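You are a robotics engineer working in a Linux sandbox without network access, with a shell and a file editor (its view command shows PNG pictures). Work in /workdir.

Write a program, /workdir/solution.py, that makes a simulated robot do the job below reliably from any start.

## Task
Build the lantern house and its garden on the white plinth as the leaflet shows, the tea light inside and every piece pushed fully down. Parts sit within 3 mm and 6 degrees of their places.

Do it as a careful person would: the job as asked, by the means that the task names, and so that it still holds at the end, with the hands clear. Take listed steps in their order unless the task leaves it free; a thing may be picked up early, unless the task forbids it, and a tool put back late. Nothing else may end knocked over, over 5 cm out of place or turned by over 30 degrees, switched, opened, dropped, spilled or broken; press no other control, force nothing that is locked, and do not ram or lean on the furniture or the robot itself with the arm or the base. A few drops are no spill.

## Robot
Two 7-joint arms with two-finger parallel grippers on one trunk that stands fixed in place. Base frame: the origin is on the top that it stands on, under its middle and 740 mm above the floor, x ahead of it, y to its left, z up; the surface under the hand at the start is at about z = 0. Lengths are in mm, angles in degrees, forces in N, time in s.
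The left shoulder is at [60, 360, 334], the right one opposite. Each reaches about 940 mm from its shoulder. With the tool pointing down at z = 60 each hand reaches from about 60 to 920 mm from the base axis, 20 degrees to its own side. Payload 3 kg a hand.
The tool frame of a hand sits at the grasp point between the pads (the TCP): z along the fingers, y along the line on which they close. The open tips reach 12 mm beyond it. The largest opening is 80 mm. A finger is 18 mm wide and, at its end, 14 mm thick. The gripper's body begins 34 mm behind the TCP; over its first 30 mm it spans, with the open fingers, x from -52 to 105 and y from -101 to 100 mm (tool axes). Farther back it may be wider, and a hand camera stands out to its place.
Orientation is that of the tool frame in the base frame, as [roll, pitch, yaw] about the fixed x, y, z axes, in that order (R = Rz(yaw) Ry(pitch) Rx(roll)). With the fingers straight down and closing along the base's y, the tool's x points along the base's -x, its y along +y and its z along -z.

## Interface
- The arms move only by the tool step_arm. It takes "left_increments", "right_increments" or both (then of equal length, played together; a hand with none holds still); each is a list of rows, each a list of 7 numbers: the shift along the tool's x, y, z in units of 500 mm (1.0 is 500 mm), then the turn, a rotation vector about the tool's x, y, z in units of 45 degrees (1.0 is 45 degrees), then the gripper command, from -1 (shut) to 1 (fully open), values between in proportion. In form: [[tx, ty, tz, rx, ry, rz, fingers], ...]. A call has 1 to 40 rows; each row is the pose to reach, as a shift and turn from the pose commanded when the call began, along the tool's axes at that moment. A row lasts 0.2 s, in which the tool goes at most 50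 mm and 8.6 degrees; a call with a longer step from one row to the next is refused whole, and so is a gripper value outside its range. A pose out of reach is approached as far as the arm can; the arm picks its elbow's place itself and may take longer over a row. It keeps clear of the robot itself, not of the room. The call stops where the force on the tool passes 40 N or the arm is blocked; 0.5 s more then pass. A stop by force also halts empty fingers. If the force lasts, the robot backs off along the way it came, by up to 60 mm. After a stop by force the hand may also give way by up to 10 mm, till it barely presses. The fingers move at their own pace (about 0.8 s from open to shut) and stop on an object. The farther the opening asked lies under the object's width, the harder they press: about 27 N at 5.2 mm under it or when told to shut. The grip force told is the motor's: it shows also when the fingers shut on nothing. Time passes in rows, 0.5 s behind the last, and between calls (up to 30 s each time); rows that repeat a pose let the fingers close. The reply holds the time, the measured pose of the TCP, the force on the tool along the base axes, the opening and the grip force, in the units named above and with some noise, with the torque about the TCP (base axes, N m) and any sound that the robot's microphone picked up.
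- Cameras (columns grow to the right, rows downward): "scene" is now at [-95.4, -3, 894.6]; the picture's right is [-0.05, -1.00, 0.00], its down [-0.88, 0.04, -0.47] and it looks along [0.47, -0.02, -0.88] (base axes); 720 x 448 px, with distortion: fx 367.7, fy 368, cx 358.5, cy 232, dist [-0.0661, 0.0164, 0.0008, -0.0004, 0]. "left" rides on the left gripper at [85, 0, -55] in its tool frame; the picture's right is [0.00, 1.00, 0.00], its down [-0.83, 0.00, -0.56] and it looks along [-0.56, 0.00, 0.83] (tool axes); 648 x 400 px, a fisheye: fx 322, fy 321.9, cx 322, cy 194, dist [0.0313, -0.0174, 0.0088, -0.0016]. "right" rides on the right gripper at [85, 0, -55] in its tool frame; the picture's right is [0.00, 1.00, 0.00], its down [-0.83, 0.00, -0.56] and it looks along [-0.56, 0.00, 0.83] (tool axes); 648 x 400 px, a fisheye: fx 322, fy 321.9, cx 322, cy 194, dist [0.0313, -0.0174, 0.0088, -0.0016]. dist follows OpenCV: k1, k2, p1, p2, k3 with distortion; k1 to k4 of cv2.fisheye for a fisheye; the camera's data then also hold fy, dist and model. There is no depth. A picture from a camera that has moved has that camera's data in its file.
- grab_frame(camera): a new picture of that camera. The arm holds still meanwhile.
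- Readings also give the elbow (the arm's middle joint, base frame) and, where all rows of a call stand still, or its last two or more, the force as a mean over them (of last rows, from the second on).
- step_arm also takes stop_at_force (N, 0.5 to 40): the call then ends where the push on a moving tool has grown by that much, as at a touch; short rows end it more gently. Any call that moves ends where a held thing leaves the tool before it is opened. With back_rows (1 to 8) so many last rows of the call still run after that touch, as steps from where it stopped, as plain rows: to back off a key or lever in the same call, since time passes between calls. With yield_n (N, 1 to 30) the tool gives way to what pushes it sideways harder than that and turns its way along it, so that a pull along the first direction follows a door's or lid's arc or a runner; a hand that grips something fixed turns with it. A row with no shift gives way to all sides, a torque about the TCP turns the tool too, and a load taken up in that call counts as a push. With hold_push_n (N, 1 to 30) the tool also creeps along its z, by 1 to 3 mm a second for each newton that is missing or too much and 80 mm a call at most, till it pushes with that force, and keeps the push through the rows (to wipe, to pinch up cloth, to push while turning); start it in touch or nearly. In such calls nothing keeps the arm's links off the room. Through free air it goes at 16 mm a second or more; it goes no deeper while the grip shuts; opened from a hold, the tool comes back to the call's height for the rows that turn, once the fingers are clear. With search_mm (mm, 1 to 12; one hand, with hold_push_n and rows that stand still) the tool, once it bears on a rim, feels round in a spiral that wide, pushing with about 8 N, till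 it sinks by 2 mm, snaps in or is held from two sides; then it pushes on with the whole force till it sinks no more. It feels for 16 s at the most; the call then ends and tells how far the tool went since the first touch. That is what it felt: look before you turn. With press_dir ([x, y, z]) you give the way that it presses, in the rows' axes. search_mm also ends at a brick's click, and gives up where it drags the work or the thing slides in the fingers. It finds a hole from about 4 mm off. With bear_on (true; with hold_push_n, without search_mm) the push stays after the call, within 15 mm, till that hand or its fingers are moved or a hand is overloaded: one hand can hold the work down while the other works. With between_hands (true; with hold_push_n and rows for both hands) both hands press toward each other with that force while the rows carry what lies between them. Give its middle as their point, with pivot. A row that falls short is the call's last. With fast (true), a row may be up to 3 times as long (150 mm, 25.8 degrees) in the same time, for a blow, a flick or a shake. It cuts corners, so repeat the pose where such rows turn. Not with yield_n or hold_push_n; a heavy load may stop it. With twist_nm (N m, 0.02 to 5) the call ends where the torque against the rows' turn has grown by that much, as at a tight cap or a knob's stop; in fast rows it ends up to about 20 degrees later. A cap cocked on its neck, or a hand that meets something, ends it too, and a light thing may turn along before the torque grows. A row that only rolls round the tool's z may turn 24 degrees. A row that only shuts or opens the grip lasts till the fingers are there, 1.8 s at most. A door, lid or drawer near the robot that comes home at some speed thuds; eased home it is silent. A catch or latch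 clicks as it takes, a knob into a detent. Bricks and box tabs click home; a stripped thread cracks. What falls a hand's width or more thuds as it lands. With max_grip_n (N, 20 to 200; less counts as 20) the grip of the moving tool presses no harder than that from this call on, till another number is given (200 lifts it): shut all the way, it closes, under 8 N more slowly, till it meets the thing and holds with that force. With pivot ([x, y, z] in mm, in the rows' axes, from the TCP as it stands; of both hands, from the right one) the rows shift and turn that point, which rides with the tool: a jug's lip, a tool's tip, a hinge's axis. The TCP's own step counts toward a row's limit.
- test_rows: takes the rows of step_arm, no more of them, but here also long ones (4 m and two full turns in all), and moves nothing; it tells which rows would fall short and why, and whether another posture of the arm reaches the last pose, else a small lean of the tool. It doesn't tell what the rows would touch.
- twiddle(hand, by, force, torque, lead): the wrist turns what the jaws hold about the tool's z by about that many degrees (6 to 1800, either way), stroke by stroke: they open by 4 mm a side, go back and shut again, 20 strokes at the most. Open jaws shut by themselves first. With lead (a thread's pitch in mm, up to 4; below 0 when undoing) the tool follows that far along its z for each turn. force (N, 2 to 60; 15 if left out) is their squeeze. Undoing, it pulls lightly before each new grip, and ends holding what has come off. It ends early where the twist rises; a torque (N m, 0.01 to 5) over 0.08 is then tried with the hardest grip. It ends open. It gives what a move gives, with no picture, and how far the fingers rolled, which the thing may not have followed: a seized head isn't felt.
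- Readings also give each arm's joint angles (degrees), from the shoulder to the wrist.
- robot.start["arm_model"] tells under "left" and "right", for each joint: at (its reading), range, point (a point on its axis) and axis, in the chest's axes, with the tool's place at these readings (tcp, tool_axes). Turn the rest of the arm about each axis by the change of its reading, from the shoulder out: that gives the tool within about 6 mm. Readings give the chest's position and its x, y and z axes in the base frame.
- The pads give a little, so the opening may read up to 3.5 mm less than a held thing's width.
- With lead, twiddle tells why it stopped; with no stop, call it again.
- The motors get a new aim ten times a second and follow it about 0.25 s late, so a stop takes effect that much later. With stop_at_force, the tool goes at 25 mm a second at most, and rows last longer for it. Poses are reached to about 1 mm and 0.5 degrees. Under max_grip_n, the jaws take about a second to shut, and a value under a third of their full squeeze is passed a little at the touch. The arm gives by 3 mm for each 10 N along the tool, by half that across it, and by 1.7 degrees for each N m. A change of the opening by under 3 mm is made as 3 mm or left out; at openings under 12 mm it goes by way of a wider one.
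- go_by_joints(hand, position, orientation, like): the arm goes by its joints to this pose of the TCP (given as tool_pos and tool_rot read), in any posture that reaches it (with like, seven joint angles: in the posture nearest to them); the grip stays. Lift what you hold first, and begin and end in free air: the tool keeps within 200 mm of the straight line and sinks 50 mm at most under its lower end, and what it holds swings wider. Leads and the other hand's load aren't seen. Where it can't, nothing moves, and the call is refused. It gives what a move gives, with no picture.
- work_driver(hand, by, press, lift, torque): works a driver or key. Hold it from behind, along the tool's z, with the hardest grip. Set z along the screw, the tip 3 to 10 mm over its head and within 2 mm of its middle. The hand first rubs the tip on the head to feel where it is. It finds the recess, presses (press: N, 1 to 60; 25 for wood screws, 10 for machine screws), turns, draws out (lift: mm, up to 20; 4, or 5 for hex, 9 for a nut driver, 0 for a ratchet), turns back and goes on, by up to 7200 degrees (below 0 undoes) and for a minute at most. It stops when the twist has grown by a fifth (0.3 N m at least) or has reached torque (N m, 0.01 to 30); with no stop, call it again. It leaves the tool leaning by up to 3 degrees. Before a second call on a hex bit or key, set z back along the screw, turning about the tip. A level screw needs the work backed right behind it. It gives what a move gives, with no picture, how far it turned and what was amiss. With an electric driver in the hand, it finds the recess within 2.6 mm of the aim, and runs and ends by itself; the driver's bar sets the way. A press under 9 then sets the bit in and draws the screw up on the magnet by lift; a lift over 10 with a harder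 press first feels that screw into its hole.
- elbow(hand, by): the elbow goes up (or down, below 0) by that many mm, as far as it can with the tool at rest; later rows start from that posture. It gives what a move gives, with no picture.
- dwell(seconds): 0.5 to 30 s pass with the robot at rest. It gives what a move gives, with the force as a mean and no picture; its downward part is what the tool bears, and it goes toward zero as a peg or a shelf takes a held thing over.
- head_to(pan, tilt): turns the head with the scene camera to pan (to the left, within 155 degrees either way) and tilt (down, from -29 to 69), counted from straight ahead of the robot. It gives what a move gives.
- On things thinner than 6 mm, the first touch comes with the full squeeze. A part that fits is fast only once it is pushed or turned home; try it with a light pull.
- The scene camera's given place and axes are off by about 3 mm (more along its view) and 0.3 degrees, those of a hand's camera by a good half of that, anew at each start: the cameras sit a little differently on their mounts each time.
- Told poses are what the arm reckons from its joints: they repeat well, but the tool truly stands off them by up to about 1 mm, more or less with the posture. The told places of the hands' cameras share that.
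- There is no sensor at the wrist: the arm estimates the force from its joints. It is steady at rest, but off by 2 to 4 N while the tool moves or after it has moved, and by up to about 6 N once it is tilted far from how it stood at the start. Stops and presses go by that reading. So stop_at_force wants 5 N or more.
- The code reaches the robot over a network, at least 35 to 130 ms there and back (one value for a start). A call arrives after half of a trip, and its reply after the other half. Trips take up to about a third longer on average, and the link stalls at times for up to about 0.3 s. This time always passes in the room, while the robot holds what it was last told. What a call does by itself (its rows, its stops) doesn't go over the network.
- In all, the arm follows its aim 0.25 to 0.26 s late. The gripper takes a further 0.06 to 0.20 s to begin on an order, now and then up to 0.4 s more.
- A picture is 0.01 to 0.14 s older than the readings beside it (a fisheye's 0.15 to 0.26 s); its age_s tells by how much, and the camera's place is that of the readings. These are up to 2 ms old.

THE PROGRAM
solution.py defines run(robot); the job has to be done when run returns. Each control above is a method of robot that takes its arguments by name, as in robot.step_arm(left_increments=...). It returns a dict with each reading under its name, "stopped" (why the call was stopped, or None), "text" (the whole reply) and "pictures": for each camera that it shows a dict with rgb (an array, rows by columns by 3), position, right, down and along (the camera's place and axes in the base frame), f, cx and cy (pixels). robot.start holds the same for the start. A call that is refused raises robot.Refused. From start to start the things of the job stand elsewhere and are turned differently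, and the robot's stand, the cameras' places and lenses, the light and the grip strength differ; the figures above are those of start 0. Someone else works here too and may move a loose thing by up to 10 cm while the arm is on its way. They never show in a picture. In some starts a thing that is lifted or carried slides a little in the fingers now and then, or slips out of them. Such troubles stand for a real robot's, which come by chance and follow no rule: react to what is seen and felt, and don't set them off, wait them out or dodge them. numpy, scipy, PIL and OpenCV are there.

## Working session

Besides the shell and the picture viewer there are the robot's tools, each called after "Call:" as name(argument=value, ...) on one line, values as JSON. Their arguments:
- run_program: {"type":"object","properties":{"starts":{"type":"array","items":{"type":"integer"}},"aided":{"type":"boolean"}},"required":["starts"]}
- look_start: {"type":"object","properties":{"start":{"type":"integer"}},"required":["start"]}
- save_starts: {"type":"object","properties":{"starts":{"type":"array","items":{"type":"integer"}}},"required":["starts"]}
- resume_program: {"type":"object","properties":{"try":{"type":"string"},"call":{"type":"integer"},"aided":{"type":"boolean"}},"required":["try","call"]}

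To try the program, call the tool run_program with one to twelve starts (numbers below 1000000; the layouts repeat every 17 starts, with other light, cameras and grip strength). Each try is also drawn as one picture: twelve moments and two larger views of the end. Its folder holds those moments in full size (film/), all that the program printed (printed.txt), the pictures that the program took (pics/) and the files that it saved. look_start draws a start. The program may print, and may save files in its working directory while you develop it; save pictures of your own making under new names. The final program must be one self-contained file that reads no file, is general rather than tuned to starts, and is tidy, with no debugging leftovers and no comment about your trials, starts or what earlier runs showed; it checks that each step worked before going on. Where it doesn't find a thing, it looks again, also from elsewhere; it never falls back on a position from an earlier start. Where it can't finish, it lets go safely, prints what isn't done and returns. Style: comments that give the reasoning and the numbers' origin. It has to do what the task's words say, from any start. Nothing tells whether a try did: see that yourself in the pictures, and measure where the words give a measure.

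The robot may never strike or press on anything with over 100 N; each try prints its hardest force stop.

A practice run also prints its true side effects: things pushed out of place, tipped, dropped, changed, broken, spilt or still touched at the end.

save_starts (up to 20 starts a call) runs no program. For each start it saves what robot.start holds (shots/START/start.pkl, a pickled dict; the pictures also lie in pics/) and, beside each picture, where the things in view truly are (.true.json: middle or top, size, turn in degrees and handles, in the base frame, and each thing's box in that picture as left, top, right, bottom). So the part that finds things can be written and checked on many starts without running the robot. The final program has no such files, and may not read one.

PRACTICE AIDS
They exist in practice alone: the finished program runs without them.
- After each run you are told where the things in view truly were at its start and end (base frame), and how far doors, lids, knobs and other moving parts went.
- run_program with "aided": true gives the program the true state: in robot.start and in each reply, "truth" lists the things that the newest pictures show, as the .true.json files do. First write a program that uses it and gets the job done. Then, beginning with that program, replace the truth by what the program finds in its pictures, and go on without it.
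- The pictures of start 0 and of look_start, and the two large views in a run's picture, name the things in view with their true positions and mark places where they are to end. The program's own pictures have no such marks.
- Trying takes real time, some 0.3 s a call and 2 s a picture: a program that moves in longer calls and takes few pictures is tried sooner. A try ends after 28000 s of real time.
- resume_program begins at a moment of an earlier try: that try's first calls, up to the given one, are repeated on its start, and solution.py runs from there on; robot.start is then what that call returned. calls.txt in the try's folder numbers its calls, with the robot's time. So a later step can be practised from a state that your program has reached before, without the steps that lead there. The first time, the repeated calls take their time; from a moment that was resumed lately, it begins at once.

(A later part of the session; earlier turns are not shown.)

```bash
cd /workdir/dev; cat c_view.py c_fit.py
```

```text
# ---------------------------------------------------------------------------
# Cameras and their pictures
# ---------------------------------------------------------------------------

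def tints(rgb):
    """log(red / green), log(blue / green) and log(grey level); the 6 keeps dark grain from swamping them."""
    logs = np.log(np.float32(rgb) + 6)
    return logs[..., 0] - logs[..., 1], logs[..., 2] - logs[..., 1], logs.mean(-1)


def white_balance(pixels):
    """The channel gains under which the table's, the wood's and the neutral tint are all most frequent."""
    red, blue, _ = tints(pixels[(pixels.max(1) < 250) & (pixels.min(1) > 40)])
    bins = np.linspace(-0.605, 0.605, 122)
    counts = np.sqrt(cv2.GaussianBlur(np.histogram2d(red, blue, [bins, bins])[0], (0, 0), 1.5))
    votes = 0
    for material in ("table", "wood", "white"):
        row, column = (60 + round(100 * tint) for tint in COLOURS[material][:2])
        votes = votes + counts[row - 20:row + 21, column - 20:column + 21]
    red, blue = (np.array(np.unravel_index(votes.argmax(), votes.shape)) - 20) / 100
    return np.exp((red + blue) / 3 - np.float32([red, 0, blue])).astype(np.float32)


def colour_match(rgb):
    """For each pixel, how well each material explains it, from 0 to 1 (the best one)."""
    red, blue, level = tints(rgb)
    grain = 2.5 * np.exp(-level)
    likelihoods = []
    for own_red, own_blue, dark, bright in COLOURS.values():
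        # Gloss and blur wash a tint out, so anything from 0.7 to 1.15 times it passes.
        strength = float(np.hypot(own_red, own_blue)) + 1e-6
        share = np.clip((red * own_red + blue * own_blue) / strength ** 2, 0.7, 1.15)
        off_tint = np.hypot(red - share * own_red, blue - share * own_blue) / (0.02 + 0.1 * strength + grain)
        off_level = (level - np.clip(level, *np.log(np.float32([dark + 6, bright + 6])))) / 0.2
        likelihoods.append(1 / (1 + (off_tint ** 2 + off_level ** 2) / 4) ** 3)
    match = likelihoods / np.maximum(np.max(likelihoods, 0), 0.1)
    return np.ascontiguousarray(np.moveaxis(match, 0, -1))


TINT = np.array([colour[:2] for colour in COLOURS.values()])
LEVEL = np.array([np.log(np.add(colour[2:], 6)).mean() for colour in COLOURS.values()])


class Camera:
    """A lens, and how its true place differs from the told one."""

    def __init__(self, name, picture):
        self.name, self.fisheye = name, picture["model"] == "fisheye"
        self.focal = np.array([picture["f"], picture["fy"]])
        self.middle = np.array([picture["cx"], picture["cy"]])
        self.dist = np.array(picture["dist"], float)
        self.correction = np.eye(4)
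        self.doubt = np.array([3, 3, 6, 0.3, 0.3, 0.3]) * (0.55 if self.fisheye else 1)  # as stated for the mounts
        self.size = np.array(picture["rgb"].shape[1::-1])
        pixels = np.stack(np.meshgrid(*map(np.arange, self.size)), -1)
        plane = ((pixels - self.middle) / self.focal).reshape(-1, 1, 2)
        plane = (cv2.fisheye if self.fisheye else cv2).undistortPoints(plane, np.eye(3), self.dist)
        self.rays = unit(np.dstack([plane.reshape(pixels.shape), np.ones(pixels.shape[:2])])).astype(np.float32)
        self.lit = self.rays[..., 2] > np.cos(np.radians(61))  # a fisheye's corners are black beyond that
        self.gains = white_balance(picture["rgb"][self.lit])

    def project(self, points):
        """Pixels of points that are given in the camera's axes."""
        k, plane, ahead = self.dist, points[..., :2], points[..., 2:]
        if self.fisheye:
            radius = norm(plane, axis=-1, keepdims=True) + 1e-9
            angle = np.arctan2(radius, ahead)
            s = np.minimum(angle, 1.4) ** 2
            plane = plane * angle * (1 + s * (k[0] + s * (k[1] + s * (k[2] + s * k[3])))) / radius
        else:
            plane = np.clip(plane / np.maximum(ahead, 1), -2, 2)
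            s = (plane ** 2).sum(-1, keepdims=True)
            skew = k[[3, 2]]
            plane = plane * (1 + s * (k[0] + s * (k[1] + s * k[4])) + 2 * (plane @ skew)[..., None]) + s * skew
        return plane * self.focal + self.middle

    def index(self, pixels):
        """Rows and columns of these pixels; off the picture, those of its border."""
        nearest = np.clip(pixels + 0.5, 0, self.size - 1).astype(int)
        return nearest[..., 1], nearest[..., 0]


class Drawing:
    """What a view should show: for each pixel the material and its distance."""

    def __init__(self, view, room, things):
        self.view = view
        rays = view.camera.rays @ view.pose[:3, :3].T.astype(np.float32)
        self.depth = np.float32(view.eye[2]) / np.maximum(-rays[..., 2], 1e-3)
        ground = view.eye + rays * self.depth[..., None]
        self.material = room.on_table(ground).astype(np.uint8) * MATERIALS.index("table")
        for thing in things:
            self.add(thing.shape, thing.pose)
        for shape, place in view.robot:
            self.add(shape, place)
        self.depth[~view.camera.lit] = self.depth[:2] = self.depth[-2:] = self.depth[:, :2] = self.depth[:, -2:] = 0

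    def match(self, index):
        """How well the drawing explains the picture's colour at these pixels."""
        material = self.material[index]
        return np.maximum(self.view.match[(*index, material)], 0.6 * (material < 2))

    def with_things(self, things):
        drawing = copy.copy(self)
        drawing.depth, drawing.material = self.depth.copy(), self.material.copy()
        for thing in things:
            drawing.add(thing.shape, thing.pose)
        return drawing

    def add(self, shape, place):
        camera, local = self.view.camera, inverse(self.view.pose) @ place
        normals = shape.normal @ local[:3, :3].T
        offsets = (normals * apply(local, shape.anchor)).sum(1)
        for face in np.flatnonzero(offsets < 0):
            outline = apply(local, shape.outlines[face])
            ranges = norm(outline, axis=1)
            if (outline[:, 2] / ranges).max() < 0.35:
                continue
            pixels = camera.project(outline)
            low, high = np.maximum(pixels.min(0), 0).astype(int), np.minimum(pixels.max(0) + 2, camera.size).astype(int)
            if (high <= low).any():
                continue
            window = np.s_[low[1]:high[1], low[0]:high[0]]
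            mask = cv2.fillPoly(np.zeros((high - low)[::-1], np.uint8), [np.int32((pixels - low) * 16)], 1, shift=4)
            depth = offsets[face] / np.minimum(camera.rays[window] @ normals[face], -1e-6)
            # At a grazing face's border the plane's depth runs off, so it is kept within the face's own.
            depth = np.clip(depth, ranges.min() - np.ptp(outline, axis=0).max() / 2, ranges.max())
            nearer = (mask > 0) & (depth < self.depth[window] + 0.01)
            self.depth[window][nearer] = depth[nearer]
            self.material[window][nearer] = shape.material[face]


class View:
    """One picture, where it was taken from, and the parts of the robot that stood in it."""

    def __init__(self, camera, picture, robot):
        self.camera, self.robot = camera, robot
        self.told = frame(picture["position"], np.array(picture["along"]), picture["right"])
        self.correction = np.eye(4)  # the arm's own error in this posture
        # Where one channel is clipped all are, so that overexposed white stays white.
        self.rgb = np.minimum(picture["rgb"] * camera.gains, 255 * camera.gains.min())
        # Light (about the square of the grey level) blurs evenly across an edge, so edges are sought in it.
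        self.contrast = np.dstack([(self.rgb @ np.float32([0.3, 0.59, 0.11])) ** 2, *tints(self.rgb)[:2]])
        self.match = colour_match(cv2.GaussianBlur(self.rgb, (0, 0), 0.5))

    @property
    def pose(self):
        return self.told @ self.camera.correction @ self.correction

    @property
    def eye(self):
        return self.pose[:3, 3]

    def project(self, points):
        return self.camera.project(apply(inverse(self.pose), points))


# ---------------------------------------------------------------------------
# Fitting shapes to pictures: coarsely by colour, finely by edges
# ---------------------------------------------------------------------------

class Patches:
    """A fair sample of the surface of some shapes, for scoring many poses at once."""

    def __init__(self, placed_shapes, count):
        columns = [(apply(place, shape.point), shape.normal[shape.face] @ place[:3, :3].T, shape.area,
                    shape.material[shape.face]) for shape, place in placed_shapes]
        point, normal, area, material = map(np.concatenate, zip(*columns))
        # A rare material tells more per area than a common one, so it is drawn more often and weighs more.
        rarity = area.sum() / np.bincount(material, area)[material]
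        odds = np.cumsum(area * rarity ** 0.5)
        chosen = np.searchsorted(odds, (np.arange(count) + RANDOM.random(count)) / count * odds[-1])
        self.point, self.normal, self.material = point[chosen], normal[chosen], material[chosen]
        self.weight = rarity[chosen] ** -0.2 / (rarity[chosen] ** -0.2).sum()

    def seen(self, poses, backdrop):
        """Each patch's visible weight, its colour match, and that of what would be seen without it."""
        view, camera = backdrop.view, backdrop.view.camera
        local = inverse(view.pose) @ poses
        points = apply(local, self.point)
        ranges = norm(points, axis=-1)
        facing = -(points * (self.normal @ np.swapaxes(local[..., :3, :3], -1, -2))).sum(-1) / ranges
        index = camera.index(camera.project(points))
        weight = self.weight * np.maximum(facing, 0) * (ranges < backdrop.depth[index] + 3)
        return weight, view.match[(*index, self.material)], backdrop.match(index)

    def gain(self, poses, backdrops):
        """How much better each pose explains the pictures than the backdrops alone do."""
        total = 0
        for backdrop in backdrops:
            weight, own, rival = self.seen(poses, backdrop)
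            total = total + (weight * (own - np.clip(rival, 0.35, 0.9))).sum(-1)
        return total


def climb(patches, backdrops, guess, pivot, spread, settle=lambda poses: poses):
    """The best pose by colour near a guess (cross-entropy search); spread is in the pivot's axes."""
    middle, width = np.zeros(6), np.array(spread, float)
    for _ in range(7):
        steps = middle + RANDOM.normal(size=(130, 6)) * width
        steps[0] = middle
        poses = settle(pivot @ twist(steps) @ inverse(pivot) @ guess)
        best = np.argsort(-patches.gain(poses, backdrops))[:12]
        middle, width = steps[best[:6]].mean(0), 0.3 * width + 0.7 * steps[best].std(0)
    return poses[best[0]]


def edge_response(profile, inner, outer):
    """Along profiles of light and tint, how much each step looks like one from the inner to the outer material."""
    level = np.sqrt(np.abs(profile[..., 0]).mean(1, keepdims=True))
    change = profile[:, 4:] - profile[:, :-4]
    light, tint = change[..., 0] / (2 * level * (level + 25) + 1), change[..., 1:] * (level / (level + 25))[..., None]
    known = (outer >= 2)[:, None]
    due_level, due_tint = (LEVEL[outer] - LEVEL[inner])[:, None], (TINT[outer] - TINT[inner])[:, None]
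    # Shade can make either side the darker one, unless the materials' levels lie far apart.
    by_level = known & (np.abs(due_level) > 1.2)
    by_tint = known & ~by_level & (norm(due_tint, axis=-1) > 0.12)
    light = np.where(by_level & (light * due_level < 0), 0, light)
    toward = (tint * unit(due_tint)).sum(-1)
    agreement = np.where(by_tint, np.clip(0.5 + 4 * toward / (norm(due_tint, axis=-1) + 0.01), 0.15, 1), 1)
    # The cameras blur colour more than light, so its say is capped.
    tint = np.where(known, np.maximum(toward, 0) * by_tint, 0.7 * norm(tint, axis=-1))
    return np.hypot(light, 0.15 * np.tanh(tint / 0.1)) * agreement


class Edges:
    """A thing's visible edges in one view, each paired with the likeliest edge of the picture across it."""

    def __init__(self, thing, drawing, reach):
        self.thing, self.view = thing, drawing.view
        inner, outer = self.choose(drawing)
        if len(inner):
            self.pair(inner, outer, reach)
        else:
            self.offset = self.clarity = np.zeros(0)

    def choose(self, drawing):
        shape, camera = self.thing.shape, self.view.camera
        local = inverse(self.view.pose) @ self.thing.pose
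        facing = ((inverse(local)[:3, 3] - shape.anchor) * shape.normal).sum(1) > 0
        own, other = shape.edge_face, shape.edge_neighbour
        crease = (other > own) & facing[other] & ((shape.normal[own] * shape.normal[other]).sum(1) < 0.4)
        live = facing[own] & (crease | (other < 0) | ~facing[other] | (shape.material[own] != shape.material[other]))
        points = apply(local, shape.edge_point[live])
        pixels, ranges = camera.project(points), norm(points, axis=1)
        along = camera.project(points + shape.edge_way[live] @ local[:3, :3].T) - pixels
        outward = unit(along)[:, ::-1] * [-1, 1]
        inside, outside = camera.index(pixels - 1.2 * outward), camera.index(pixels + 1.6 * outward)
        inner, outer = drawing.material[inside], drawing.material[outside]
        slack = 2 + 3 * ranges / camera.focal[0]
        keep = ((inner == shape.material[own[live]])
                & ((inner != outer) | crease[live] | (drawing.depth[outside] > ranges + slack))
                & (np.minimum(drawing.depth[inside], drawing.depth[outside]) > ranges - slack))
        self.point, self.pixel, self.outward = shape.edge_point[live][keep], pixels[keep], outward[keep]
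        self.weight = np.minimum(1, shape.edge_length[live] * norm(along, axis=1) / 4)[keep]
        return inner[keep], outer[keep]

    def pair(self, inner, outer, reach):
        steps = np.arange(-reach - 1.5, reach + 1.6, 0.5)
        line = self.pixel[:, None] + steps[:, None] * self.outward[:, None]
        sideways = self.outward[:, None, ::-1] * [-1, 1]
        profile = sum(cv2.remap(self.view.contrast, np.float32(line + side * sideways), None, cv2.INTER_CUBIC,
                                borderMode=cv2.BORDER_REPLICATE) for side in (-1, 0, 1)) / 3
        response = edge_response(profile, inner, outer)
        before, peak, after = response[:, :-2], response[:, 1:-1], response[:, 2:]
        steps = steps[3:-3]
        merit = np.sqrt(peak) * np.exp(-0.5 * (steps / reach) ** 2) * ((peak >= before) & (peak > after))
        best = np.arange(len(merit)), merit.argmax(1)
        before, peak, after = before[best], peak[best], after[best]
        self.offset = steps[best[1]] + 0.25 * np.clip((after - before) / (2 * peak - before - after + 1e-9), -1, 1)
        # Grain alone makes steps of up to 4 % of the grey level.
        self.clarity = np.clip((peak - 0.04) / 0.1, 0, 1) * (merit[best] > 0)
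        self.weight *= np.where(inner != outer, 1, 0.4)

    def misses(self):
        """How many pixels each edge is off now, where it is, and how that changes per mm of its shift."""
        points = apply(self.thing.pose, self.point)
        pixels = self.view.project(points + np.vstack([np.zeros(3), 0.1 * np.eye(3)])[:, None])
        across = ((pixels - self.pixel) * self.outward).sum(-1)
        return self.offset - across[0], points, (across[1:] - across[0]).T / 0.1


def adjust(backdrops, loose, cameras):
    """Moves things till their edges lie on those in the pictures (robust least squares).

    loose gives each thing a pivot and its doubt (mm and degrees) in the pivot's
    axes; cameras gives such doubts to views, or to cameras for all their views.
    """
    doubts = {**{thing: doubt for thing, (_, doubt) in loose.items()}, **cameras}
    block = {key: slice(6 * i, 6 * i + 6) for i, key in enumerate(doubts)}
    stiffness = np.concatenate(list(doubts.values())) ** -2.0
    first = {thing: thing.pose for thing in loose}
    state = np.concatenate([np.zeros(6 * len(loose))] + [between(np.eye(4), key.correction) for key in cameras])

    def levers(pivot, points, slopes):
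        return np.c_[slopes @ pivot[:3, :3], np.radians(np.cross(points - pivot[:3, 3], slopes)) @ pivot[:3, :3]]

    for reach in (5, 3, 2, 1.5):
        drawings = [backdrop.with_things(loose) for backdrop in backdrops]
        pairs = [Edges(thing, drawing, reach) for drawing in drawings for thing in loose]
        for scale in (reach / 2, reach / 3, reach / 4 + 0.1):
            square, pull = np.diag(stiffness), -stiffness * state
            for edges in pairs:
                misses, points, slopes = edges.misses()
                rows, own = np.zeros((len(misses), len(state))), block[edges.thing]
                rows[:, own] = levers(loose[edges.thing][0] @ pose(*state[own][:3]), points, slopes)
                for key in {edges.view, edges.view.camera} & set(block):
                    rows[:, block[key]] = -levers(edges.view.pose, points, slopes)
                # An edge point counts as good to half a pixel, and less the farther it is off.
                weighted = rows.T * (4 * edges.weight * edges.clarity / (1 + (misses / scale) ** 2) ** 1.5)
                square, pull = square + weighted @ rows, pull + weighted @ misses
            state += np.linalg.solve(square, pull)
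            for key, own in block.items():
                if key in loose:
                    key.pose = loose[key][0] @ twist(state[own]) @ inverse(loose[key][0]) @ first[key]
                else:
                    key.correction = twist(state[own])


@dataclass
class Verdict:
    """How well a thing's pose agrees with some pictures."""
    seen: float    # the share of it that is in sight, in the best picture
    colour: float  # the share of that which has the right colour
    gain: float    # by how much that beats the backdrop's share
    edges: float   # the share of its edges that the pictures show within a pixel

    @property
    def merit(self):
        return self.colour + self.gain + 4 * self.edges

    @property
    def good(self):
        return self.seen > 0.25 and self.colour > 0.4 and self.edges > 0.55


def judge(thing, backdrops):
    patches = Patches([(thing.shape, np.eye(4))], 800)
    shares, colour, edge = [], np.zeros(3), np.zeros(2)
    for backdrop in backdrops:
        drawing = backdrop.with_things([thing])
        weight, own, _ = patches.seen(thing.pose, drawing)
        rival = patches.seen(thing.pose, backdrop)[2]
        toward = unit(spot(inverse(thing.pose), backdrop.view.eye) - patches.point)
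        shares.append(weight.sum() / (patches.weight @ np.maximum((toward * patches.normal).sum(1), 0)))
        colour += [weight.sum(), weight @ own, weight @ rival]
        edges = Edges(thing, drawing, 2)
        edge += [edges.weight.sum(), edges.weight @ (edges.clarity * np.exp(-(edges.offset / 1.1) ** 4))]
    return Verdict(max(shares), colour[1] / (colour[0] + 1e-6), (colour[1] - colour[2]) / (colour[0] + 1e-6),
                   edge[1] / (edge[0] + 1))


def fit(backdrops, loose, trusted=None):
    """Adjusts the things and judges each. All views but the trusted one may be off by their camera's doubt."""
    views = [backdrop.view for backdrop in backdrops]
    adjust(backdrops, loose, {view: view.camera.doubt for view in views if view is not trusted})
    verdicts = {thing: judge(thing, [backdrop.with_things(set(loose) - {thing}) for backdrop in backdrops])
                for thing in loose}
    for view in views:
        view.correction = np.eye(4)
    return verdicts
```

```bash
cd /workdir/dev; cat c_room.py; cat x_truth.py x_log.py x_aided.py off.py
```

```text
# ---------------------------------------------------------------------------
# The room: what stands where, and how it is found
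# ---------------------------------------------------------------------------

# Doubts about a pose: shift along x, y, z in mm, then turn about them in degrees.
ON_TABLE = (4, 4, 0.1, 0.03, 0.03, 2)
AT_REST = (4, 4, 1.5, 2, 2, 5)
CELL = 4  # of the map of all that the arms can reach
GROUND = np.stack(np.meshgrid(np.arange(-100, 900, CELL), np.arange(-800, 800, CELL), [0], indexing="ij"), -1)[:, :, 0]


class Thing:
    def __init__(self, kind, base=None, place=None):
        self.kind, self.shape, self.name = kind, kind.shape, kind.name
        self.pose = None                      # None while it is lost
        self.base, self.place = base, place   # the board or plinth that it sits in, and where
        self.held = False

    @property
    def centre(self):
        return spot(self.pose, self.shape.centre)


class Room:
    def __init__(self):
        self.plinth, self.leaflet = Thing(PLINTH), Thing(LEAFLET)
        self.boards = [Thing(kind) for kind, _ in BOARDS]
        self.bases = [self.plinth, *self.boards, self.leaflet]
        self.parts = [Thing(kind, base, pose(x, y, 8, yaw=90))
                      for base, (_, holders) in zip(self.boards, BOARDS) for kind, x, y, _ in holders]
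        self.parts += [Thing(kind) for kind in (ROOF, SNOWMAN, CHIMNEY, TEA_LIGHT)]
        self.table = np.ones(GROUND.shape[:2], bool)
        # Until the table has been seen, the hands keep above the tallest thing, the leaflet.
        self.floor, self.wall = 280.0, np.inf

    def known(self, but=()):
        return [thing for thing in self.bases + self.parts if thing.pose is not None and thing not in but]

    def riders(self, base):
        return [part for part in self.parts if part.base is base]

    def points(self):
        return np.vstack([MAST] + [apply(thing.pose, thing.shape.sparse) for thing in self.known() if not thing.held])

    def fine_points(self, but, place, radius):
        points = np.vstack([MAST] + [apply(thing.pose, thing.shape.dense) for thing in self.known([but])])
        return points[norm(points - place, axis=1) < radius]

    def inside(self, points):
        """How far points are above the table and short of the wall behind it."""
        return np.minimum(points[..., 2] - self.floor, self.wall - points[..., 0])

    def on_table(self, points):
        cell = np.clip((points[..., :2] - GROUND[0, 0, :2]) / CELL + 0.5, 0, np.array(self.table.shape) - 1).astype(int)
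        return self.table[cell[..., 0], cell[..., 1]]

    def settled(self, thing, poses):
        """The poses lowered till the thing bears on the table, a board or the plinth."""
        corners = apply(poses, thing.shape.corners)
        ground = np.zeros(corners.shape[:2])
        for base, top in zip(self.bases, (18, 8, 8)):
            if base.pose is not None and thing in self.parts:
                over = np.abs(apply(inverse(base.pose), corners)) < base.shape.corners.max(0)
                ground[over[..., 0] & over[..., 1]] = top
        poses[:, 2, 3] -= (corners[..., 2] - ground).min(1)
        return poses

    def backdrops(self, views, without):
        return [Drawing(view, self, self.known(without)) for view in views]

    def find_table(self, view):
        """The table is the hull of the large blue areas; the wall stands at its far edge."""
        pixels = view.project(GROUND)
        blue = view.match[(*view.camera.index(pixels), MATERIALS.index("table"))]
        blue = cv2.GaussianBlur(blue * ((pixels > 0) & (pixels < view.camera.size)).all(-1), (0, 0), 2) > 0.6
        _, labels, stats, _ = cv2.connectedComponentsWithStats(cv2.morphologyEx(np.uint8(blue), cv2.MORPH_OPEN, np.ones((9, 9))))
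        large = (labels > 0) & (stats[labels, cv2.CC_STAT_AREA] * CELL ** 2 > 150 ** 2)
        if not large.any():
            raise Trouble("the table is not in sight")
        hull = cv2.convexHull(cv2.findNonZero(np.uint8(large)))
        self.table = cv2.fillConvexPoly(np.zeros(large.shape, np.uint8), hull, 1) > 0
        self.wall = GROUND[self.table.sum(1) * CELL > 600, 0, 0].max(initial=500)

    def seeds(self, kind, backdrops):
        """Places on the table where the kind's colours show and nothing known explains them."""
        places, votes = GROUND + [0, 0, min(kind.shape.centre[2] + 4, 35)], 0
        blur = max(kind.shape.radius / 2.5, 14) / CELL
        for backdrop in backdrops:
            view = backdrop.view
            index = view.camera.index(view.project(places))
            visible = self.table & (backdrop.depth[index] > norm(places - view.eye, axis=-1) - 20)
            match, rival = view.match[index], backdrop.match(index)
            signs = [visible * np.maximum(match[..., MATERIALS.index(name)] - rival, 0) for name in kind.telltales]
            # A patch of the kind's size counts, a much wider one does not.
            blobs = [cv2.GaussianBlur(sign, (0, 0), blur) - cv2.GaussianBlur(sign, (0, 0), 2.5 * blur) for sign in signs]
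            votes = votes + np.prod(np.maximum(blobs, 0) + 0.002, 0) ** (1 / len(signs))
        peaks = self.table & (votes == cv2.dilate(votes, np.ones((11, 11))))
        return GROUND[peaks][np.argsort(-votes[peaks])[:4]]

    def guesses(self, thing, patches, backdrops):
        """The likeliest few, unlike each other, of many ways that the thing could lie round the seeds."""
        kind, count = thing.kind, 900
        rests = np.array([pose(roll=roll, pitch=pitch) @ pose(*-kind.shape.centre) for roll, pitch in kind.rests])
        steps = np.zeros((count, 6))
        steps[:, :2] = RANDOM.normal(size=(count, 2)) * (5 + kind.shape.radius / 7)
        steps[:, 5] = np.linspace(-180, 180, count)
        scatter, guesses = twist(steps) @ rests[np.arange(count) % len(rests)], []
        for seed, share in zip(self.seeds(kind, backdrops), (4, 2, 2, 1)):
            poses, chosen = self.settled(thing, pose(*seed) @ scatter), []
            gains = patches.gain(poses, backdrops) - ~self.on_table(poses[:, :3, 3])
            for i in np.argsort(-gains)[:40]:
                if len(chosen) < share and all(kind.apart(poses[i], other)[1] > 50 for other in chosen):
                    chosen.append(poses[i])
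            guesses += chosen
        return guesses

    def locate(self, thing, views, anywhere):
        """Measures a thing near its last place, or anywhere on the table. Its pose is kept if it is not found."""
        riders, last = self.riders(thing), thing.pose
        backdrops = self.backdrops(views, [thing] + riders)
        shapes = [(thing.shape, np.eye(4))] + [(rider.shape, rider.place) for rider in riders]
        patches, results = Patches(shapes, 450), []

        def consider(guess):
            thing.pose = guess
            self.carry_riders(thing)
            doubt = AT_REST if thing in self.parts else ON_TABLE
            verdict = fit([backdrop.with_things(riders) for backdrop in backdrops],
                          {thing: (pose(*thing.centre), doubt)})[thing]
            results.append((verdict.merit + 10 * patches.gain(thing.pose, backdrops) / len(views), verdict, thing.pose))
            results.sort(key=lambda result: (not result[1].good, -result[0]))

        if anywhere:
            # A small part may lie tilted over a board's edge.
            tilt, shift = 12 * (thing.shape.radius < 45) + 2 * (thing in self.parts), 3 + thing.shape.radius / 15
            for guess in self.guesses(thing, Patches(shapes, 160), backdrops):
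                consider(climb(patches, backdrops, guess, pose(*spot(guess, thing.shape.centre)),
                               (shift, shift, 0, tilt, tilt, 12), lambda poses: self.settled(thing, poses)))
        if last is not None:
            consider(last if thing in self.parts else pose(*last[:2, 3], yaw=heading(last)))
            if results[0][1].edges < 0.75:
                consider(climb(patches, backdrops, last, pose(*spot(last, thing.shape.centre)), (5, 5, 0, 0, 0, 3)))
        if anywhere and results and thing.kind.turns <= 2:  # the plinth and the chimney look much alike when turned
            consider(results[0][2] @ pose(yaw=180 / thing.kind.turns))
        self.results = results  # DEV
        found = bool(results) and results[0][1].good
        thing.pose = results[0][2] if found else last
        self.carry_riders(thing)
        return found

    def update(self, thing, views):
        """Follows a thing that is no longer where it was; it counts as lost if these views do not show it."""
        if thing.pose is not None:
            verdict = judge(thing, self.backdrops(views, [thing]))
            if verdict.seen < 0.35 or verdict.edges > 0.5:
                return
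        if not self.locate(thing, views, anywhere=True):
            thing.pose = None
            self.carry_riders(thing)

    def carry_riders(self, base):
        for rider in self.riders(base):
            rider.pose = None if base.pose is None else base.pose @ rider.place

TRUE = {'house plinth': (PLINTH, 11, 0), 'battery tea light': (TEA_LIGHT, 19, 0), 'door gable': (DOOR, 54, 0), 'window gable': (WINDOW, 54, 0),
        'side wall': (WALL, 28, 0), 'dark fir half': (DARK_FIR, 39, 0), 'pale fir half': (PALE_FIR, 40, 0), 'picket fence': (FENCE, 20, 0),
        'house roof': (ROOF, 32.5, 90), 'brick chimney': (CHIMNEY, 22, 90), 'wooden snowman': (SNOWMAN, 34, 0)}
def true_poses(truth):
    out = []
    for t in truth:
        if t['name'] == 'parts board': k, h, y = BOARDS[0 if t['centre'][1] > 0 else 1][0], 10, 90
        elif 'leaflet' in t['name']:
            out.append((LEAFLET, pose(*t['centre'][:2], 0, yaw=t['yaw'] + 90) @ pose(-96), 0, np.array(t['centre']))); continue
        elif t['name'] in TRUE: k, h, y = TRUE[t['name']]
        else: continue
        out.append((k, pose(*t['centre'], yaw=t['yaw'] + y) @ pose(z=-h), t['tilt'], np.array(t['centre'])))
    return out


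# ---- development logging (not part of the final program)
import sys, pickle, time, traceback, functools
np.set_printoptions(precision=1, suppress=True, linewidth=200)
def vs(v): return f'[s{v.seen:.2f} c{v.colour:.2f} g{v.gain:.2f} e{v.edges:.2f}]'
class Spy:
    def __init__(s, robot): s.r, s.n, s.start, s.Refused, s.truth = robot, 0, robot.start, robot.Refused, []
    def __getattr__(s, name):
        def f(**k):
            s.n += 1
            try: rep = getattr(s.r, name)(**k)
            except s.r.Refused as e: print(f'    #{s.n} REFUSED {name}: {e}'); raise
            if name == 'grab_frame':
                new = rep.get('truth') or []
                s.truth = new + [t for t in s.truth if t['name'] not in {x['name'] for x in new}]
            else:
                ex = [l[:150] for l in rep['text'].split('\n') if l and not l.startswith(('left', 'right', 'chest', 'head', 'time'))]
                if ex and name != 'dwell' or any('sound' in l or 'heard' in l for l in ex): print(f'    #{s.n} {name}', ex)
            return rep
        return f
def terr(t, truth):
    c = [x for x in true_poses(truth or []) if x[0] is t.kind]
    if t.pose is None or not c: return ''
    mid = spot(t.pose, [96, 0, 133]) if t.kind is LEAFLET else t.centre
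    k, T, tilt, cen = min(c, key=lambda x: norm(x[3] - mid))
    per = 360 / t.kind.turns; dy = (heading(t.pose) - heading(T) + per / 2) % per - per / 2
    return f'TRUE d {mid - cen} tilt {tilt}' + (f' dyaw {dy:.1f}' if tilt < 30 and per > 40 else '')
def where(t): return 'lost' if t.pose is None else f'{t.centre} yaw {heading(t.pose):.0f} lean {lean(t.pose):.0f}'
def state(job):
    things = job.room.bases + job.room.parts; ix = lambda t: None if t is None else things.index(t)
    return dict(things=[(t.pose, ix(t.base), t.place, t.held) for t in things], wall=job.room.wall, table=np.packbits(job.room.table), floor=job.room.floor,
                cams={k: (c.correction, c.doubt, c.gains) for k, c in job.eyes.cameras.items()},
                arms=[(ix(a.load), a.hold, a.grip_width, a.opening, a.mount) for a in job.arms], reply={k: v for k, v in job.arms[0].reply.items() if k not in ('pictures', 'truth')})
def restore(job, s):
    things = job.room.bases + job.room.parts
    for t, (p, b, pl, h) in zip(things, s['things']):
        t.pose, t.base, t.place, t.held = p, None if b is None else things[b], pl, h
        if b == 0: t.place = min((st for _, st in STEPS), key=lambda st: np.abs(st - pl).max())
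    job.room.wall, job.room.floor = s['wall'], s['floor']; job.room.table = np.unpackbits(s['table']).reshape(job.room.table.shape) > 0
    for k, v in s['cams'].items(): c = job.eyes.cameras[k]; c.correction, c.doubt, c.gains = v
    for a, (l, *v) in zip(job.arms, s['arms']): a.load = None if l is None else things[l]; a.hold, a.grip_width, a.opening, a.mount = v
def after(cls, name):
    def deco(g):
        f = getattr(cls, name) if cls else globals()[name]
        def w(*a, **k):
            t0 = time.process_time()
            try: r = f(*a, **k)
            except Trouble as e: g(e, time.process_time() - t0, *a, **k); raise
            g(r, time.process_time() - t0, *a, **k); return r
        setattr(cls, name, w) if cls else globals().__setitem__(name, w)
    return deco
J = []
def instrument(save=True):
    @after(Job, '__init__')
    def _(r, dt, s, robot): J[:] = [s]
    @after(View, '__init__')
    def _(r, dt, s, cam, pic, robot):
        s.n = J[0].robot.n
        if save: pickle.dump(dict(name=cam.name, picture=pic, truth=J[0].robot.truth, state=state(J[0])), open(f'v{s.n:04d}.pkl', 'wb'))
    @after(Room, 'locate')
    def _(r, dt, s, t, views, anywhere):
        if not (t in s.bases and r and not anywhere and s.results[0][1].edges > .75):
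            print(f'  locate{"*" * anywhere} {t.name} {[v.n for v in views]} {r}', vs(s.results[0][1]) if s.results else '', where(t), terr(t, J[0].robot.truth), np.array([x[0] for x in s.results[:3]]), f'{dt:.1f}s')
    @after(Eyes, 'calibrate')
    def _(r, dt, s, views): print('  calib', [between(np.eye(4), c.correction) * [1, 1, 1, 10, 10, 10] for c in s.cameras.values()], terr(s.room.plinth, J[0].robot.truth))
    @after(Eyes, 'aim')
    def _(r, dt, s, arm, *a, **k):
        if r is not True and r is not np.True_ or dt > 4: print('  aim', arm.name, r, f'{dt:.1f}s')
    f0 = Eyes.measure_hold
    def mh(s, arm, views, *a, **k):
        h = arm.hold
        try: f0(s, arm, views, *a, **k)
        finally: print(f'  hold {arm.load.name} {[v.n for v in views]}', vs(s.verdict), between(np.eye(4), inverse(arm.tool) @ arm.load.pose @ inverse(h)), 'w', arm.width, terr(arm.load, J[0].robot.truth))
    Eyes.measure_hold = mh
    @after(None, 'plan_pick')
    def _(r, dt, arms, part, seat): print(f'  plan {r.cost:.1f}', r.arm and (r.arm.name, r.width, r.opening, round(lean(r.hold @ DOWN)), len(r.goals)), f'{dt:.1f}s')
    @after(Job, 'take')
    def _(r, dt, s, way, part): print(f'  #{s.robot.n} take w {way.arm.width}', vs(s.last) if isinstance(s.last, Verdict) else '')
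    @after(Job, 'confirm')
    def _(r, dt, s, part, seat, views): print(f'  confirm {part.name} {[v.n for v in views]}', vs(s.last[0]), s.last[1], terr(part, s.robot.truth))
    f1, f2, f3 = Job.insert, Arm.follow, Job.step
    def ins(s, arm, goal, *a):
        arm.goal = goal; r = f1(s, arm, goal, *a); arm.goal = None; return r
    def fol(s, goals, **o):
        r = f2(s, goals, **o)
        if getattr(s, 'goal', None) is not None: print(f'      #{s.robot.n}', {k[:6]: v for k, v in o.items() if k != 'press_dir'}, between(s.goal, s.tool), 'f', s.force, 't', s.reply['time'])
        return r
    def stp(s, kind, seat):
        print(f'== #{s.robot.n} {kind.name} t={s.arms[0].reply["time"]} cpu={time.process_time():.0f}', flush=True)
        if save: pickle.dump(state(s), open(f's{s.robot.n:04d}.pkl', 'wb'))
        return f3(s, kind, seat)
    Job.insert, Arm.follow, Job.step = ins, fol, stp
real_run = run
def run(robot):
    out = sys.stdout; sys.stdout = open('log.txt', 'w', buffering=1)
    instrument(); spy = Spy(robot)
    pickle.dump(robot.start, open('start.pkl', 'wb'))
    try: globals().get('experiment', real_run)(spy)
    except Exception: print(traceback.format_exc())
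    sys.stdout = out
    lines = open('log.txt').read().split('\n')
    print('\n'.join([l for l in lines[:-2] if l.startswith('Trying')][:12] + lines[-2:]))

def experiment(robot):
    """Aided: upright loose parts are taken from the true state rather than from the pictures."""
    seen = Room.locate
    def locate(room, thing, views, anywhere):
        found = seen(room, thing, views, anywhere)
        true = [x for x in true_poses(robot.truth) if x[0] is thing.kind and x[2] < 2]
        if thing in room.parts and true and (thing.pose is not None or len(true) == 1):
            best = min(true, key=lambda x: 0 if thing.pose is None else norm(x[3] - thing.centre))[1]
            if not found or thing.kind.apart(best, thing.pose)[0] > 2 or thing.kind.apart(best, thing.pose)[1] > 4:
                print('  AID used for', thing.name)
                thing.pose = best if thing.pose is None else min((best @ t for t in thing.kind.twins()), key=lambda p: apart(p, thing.pose)[1])
            return True
        return found
    Room.locate = locate
    real_run(robot)
# offline helpers (dev only)
import pickle, sys, glob, time, os
sys.path.insert(0, '/workdir/dev')
from vis import tile
np.set_printoptions(precision=2, suppress=True, linewidth=200)
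class FakeRobot:
    def __init__(s, start): s.start = start
def setup(n):
    start = pickle.load(open(f'/workdir/shots/{n}/start.pkl', 'rb'))
    room = Room(); L, R = Arm(FakeRobot(start), 'left', room), Arm(FakeRobot(start), 'right', room); L.other, R.other = R, L
    return room, (L, R), {k: Camera(k, p) for k, p in start['pictures'].items()}
def getview(f, arms, cams):
    r = pickle.load(open(f, 'rb')); (nm, p), = r['pictures'].items()
    for a in arms: a.read(r['last'])
    v = View(cams[nm], p, [s for a in arms for s in a.shapes(p['position'], a.name == nm)]); v.truth = r.get('truth'); return v
def overlay(v, room, things=None, scale=1, box=None):
    things = room.known() if things is None else [t for t in things if t.pose is not None]
    im = cv2.resize(np.clip(255 * (v.rgb / 255) ** 0.8, 0, 255).astype(np.uint8)[..., ::-1], None, fx=scale, fy=scale, interpolation=cv2.INTER_CUBIC)
    d = Drawing(v, room, room.known())
    for t in things:
        e = Edges(t, d, 2)
        for p, o, c in zip(e.pixel, e.offset, e.clarity):
            q = (p + 0.5) * scale - 0.5
            cv2.circle(im, tuple(np.int32(q.round()).tolist()), 0 if scale < 3 else 1, (0, 255, 0) if c > 0.5 and abs(o) < 1 else (255, 0, 255), -1)
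    if box:
        c = (v.project(things[0].centre[None])[0] * scale).astype(int); im = cv2.getRectSubPix(im, (box, box), (float(c[0]), float(c[1])))
    return im
def terr(t, truth):
    c = [x for x in true_poses(truth) if x[0] is t.kind]
    if t.pose is None or not c: return 'none'
    mid = spot(t.pose, [96, 0, 133]) if t.kind is LEAFLET else t.centre
    k, T, tilt, cen = min(c, key=lambda x: norm(x[3] - mid))
    per = 360 / t.kind.turns; dy = (heading(t.pose) - heading(T) + per / 2) % per - per / 2
    return f'd {mid - cen} tilt {lean(t.pose):.1f}/{tilt}' + (f' yaw {dy:.1f}' if tilt < 30 and per > 40 else '')
def vs(v): return f'[s{v.seen:.2f} c{v.colour:.2f} g{v.gain:.2f} e{v.edges:.2f}]'
def calib(n):
    room, arms, cams = setup(n)
    v = getview(f'runs/015_start{n}/scene.pkl', arms, cams)
    v.truth = [t for f in glob.glob(f'runs/015_start{n}/*.pkl') for t in pickle.load(open(f,'rb'))['truth']]
    room.find_table(v)
    for t in room.bases[:3]: room.find(t,[v])
    V=[getview(f, arms, cams) for f in sorted(glob.glob(f'runs/015_start{n}/[lr][345].pkl'))]
    B=[b for b in room.bases[:3] if b.pose is not None]
    for S in (B[:1],B[:1]):
        adjust(room.backdrops(V+[v],S),{P:(P.pose,ON_TABLE) for P in S},{**{c:c.doubt for c in cams.values()},**{w:np.array([.5,.5,.5,.05,.05,.05]) for w in V}})
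        for b in B: room.carry_riders(b)
    for c in cams.values(): c.doubt=c.doubt*0.4
    return room, arms, cams, v, V
PAL=np.array([(128,128,128),(255,255,255),(100,170,220),(255,255,255),(220,180,120),(60,30,0),(140,80,30),(200,0,0),(0,0,255),(255,255,0),(0,90,0),(0,220,0),(255,120,80),(255,0,120),(0,0,0)],np.uint8)[:,::-1]
def closeup(v, room, t, size=320):
    c=v.project(t.centre[None])[0]; r=t.shape.radius*v.camera.focal[0]/norm(t.centre-v.eye)*1.15; k=size/2/r
    M=np.array([[k,0,size/2-k*c[0]],[0,k,size/2-k*c[1]]])
    im=cv2.warpAffine(np.clip(255*(v.rgb/255)**0.7,0,255).astype(np.uint8)[...,::-1],M,(size,size),flags=cv2.INTER_CUBIC)
    d=Drawing(v,room,room.known()); e=Edges(t,d,2)
    for p,o,cl in zip(e.pixel,e.offset,e.clarity):
        cv2.circle(im,tuple(np.int32((M@[*p,1]).round()).tolist()),1,(0,255,0) if cl>.5 and abs(o)<1 else (255,0,255),-1)
    m=v.match.copy(); m[...,:2]=0
    lab=(PAL[m.argmax(-1)]*m.max(-1)[...,None]+(1-m.max(-1)[...,None])*128).astype(np.uint8)
    return im, cv2.warpAffine(lab,M,(size,size),flags=cv2.INTER_NEAREST)
```

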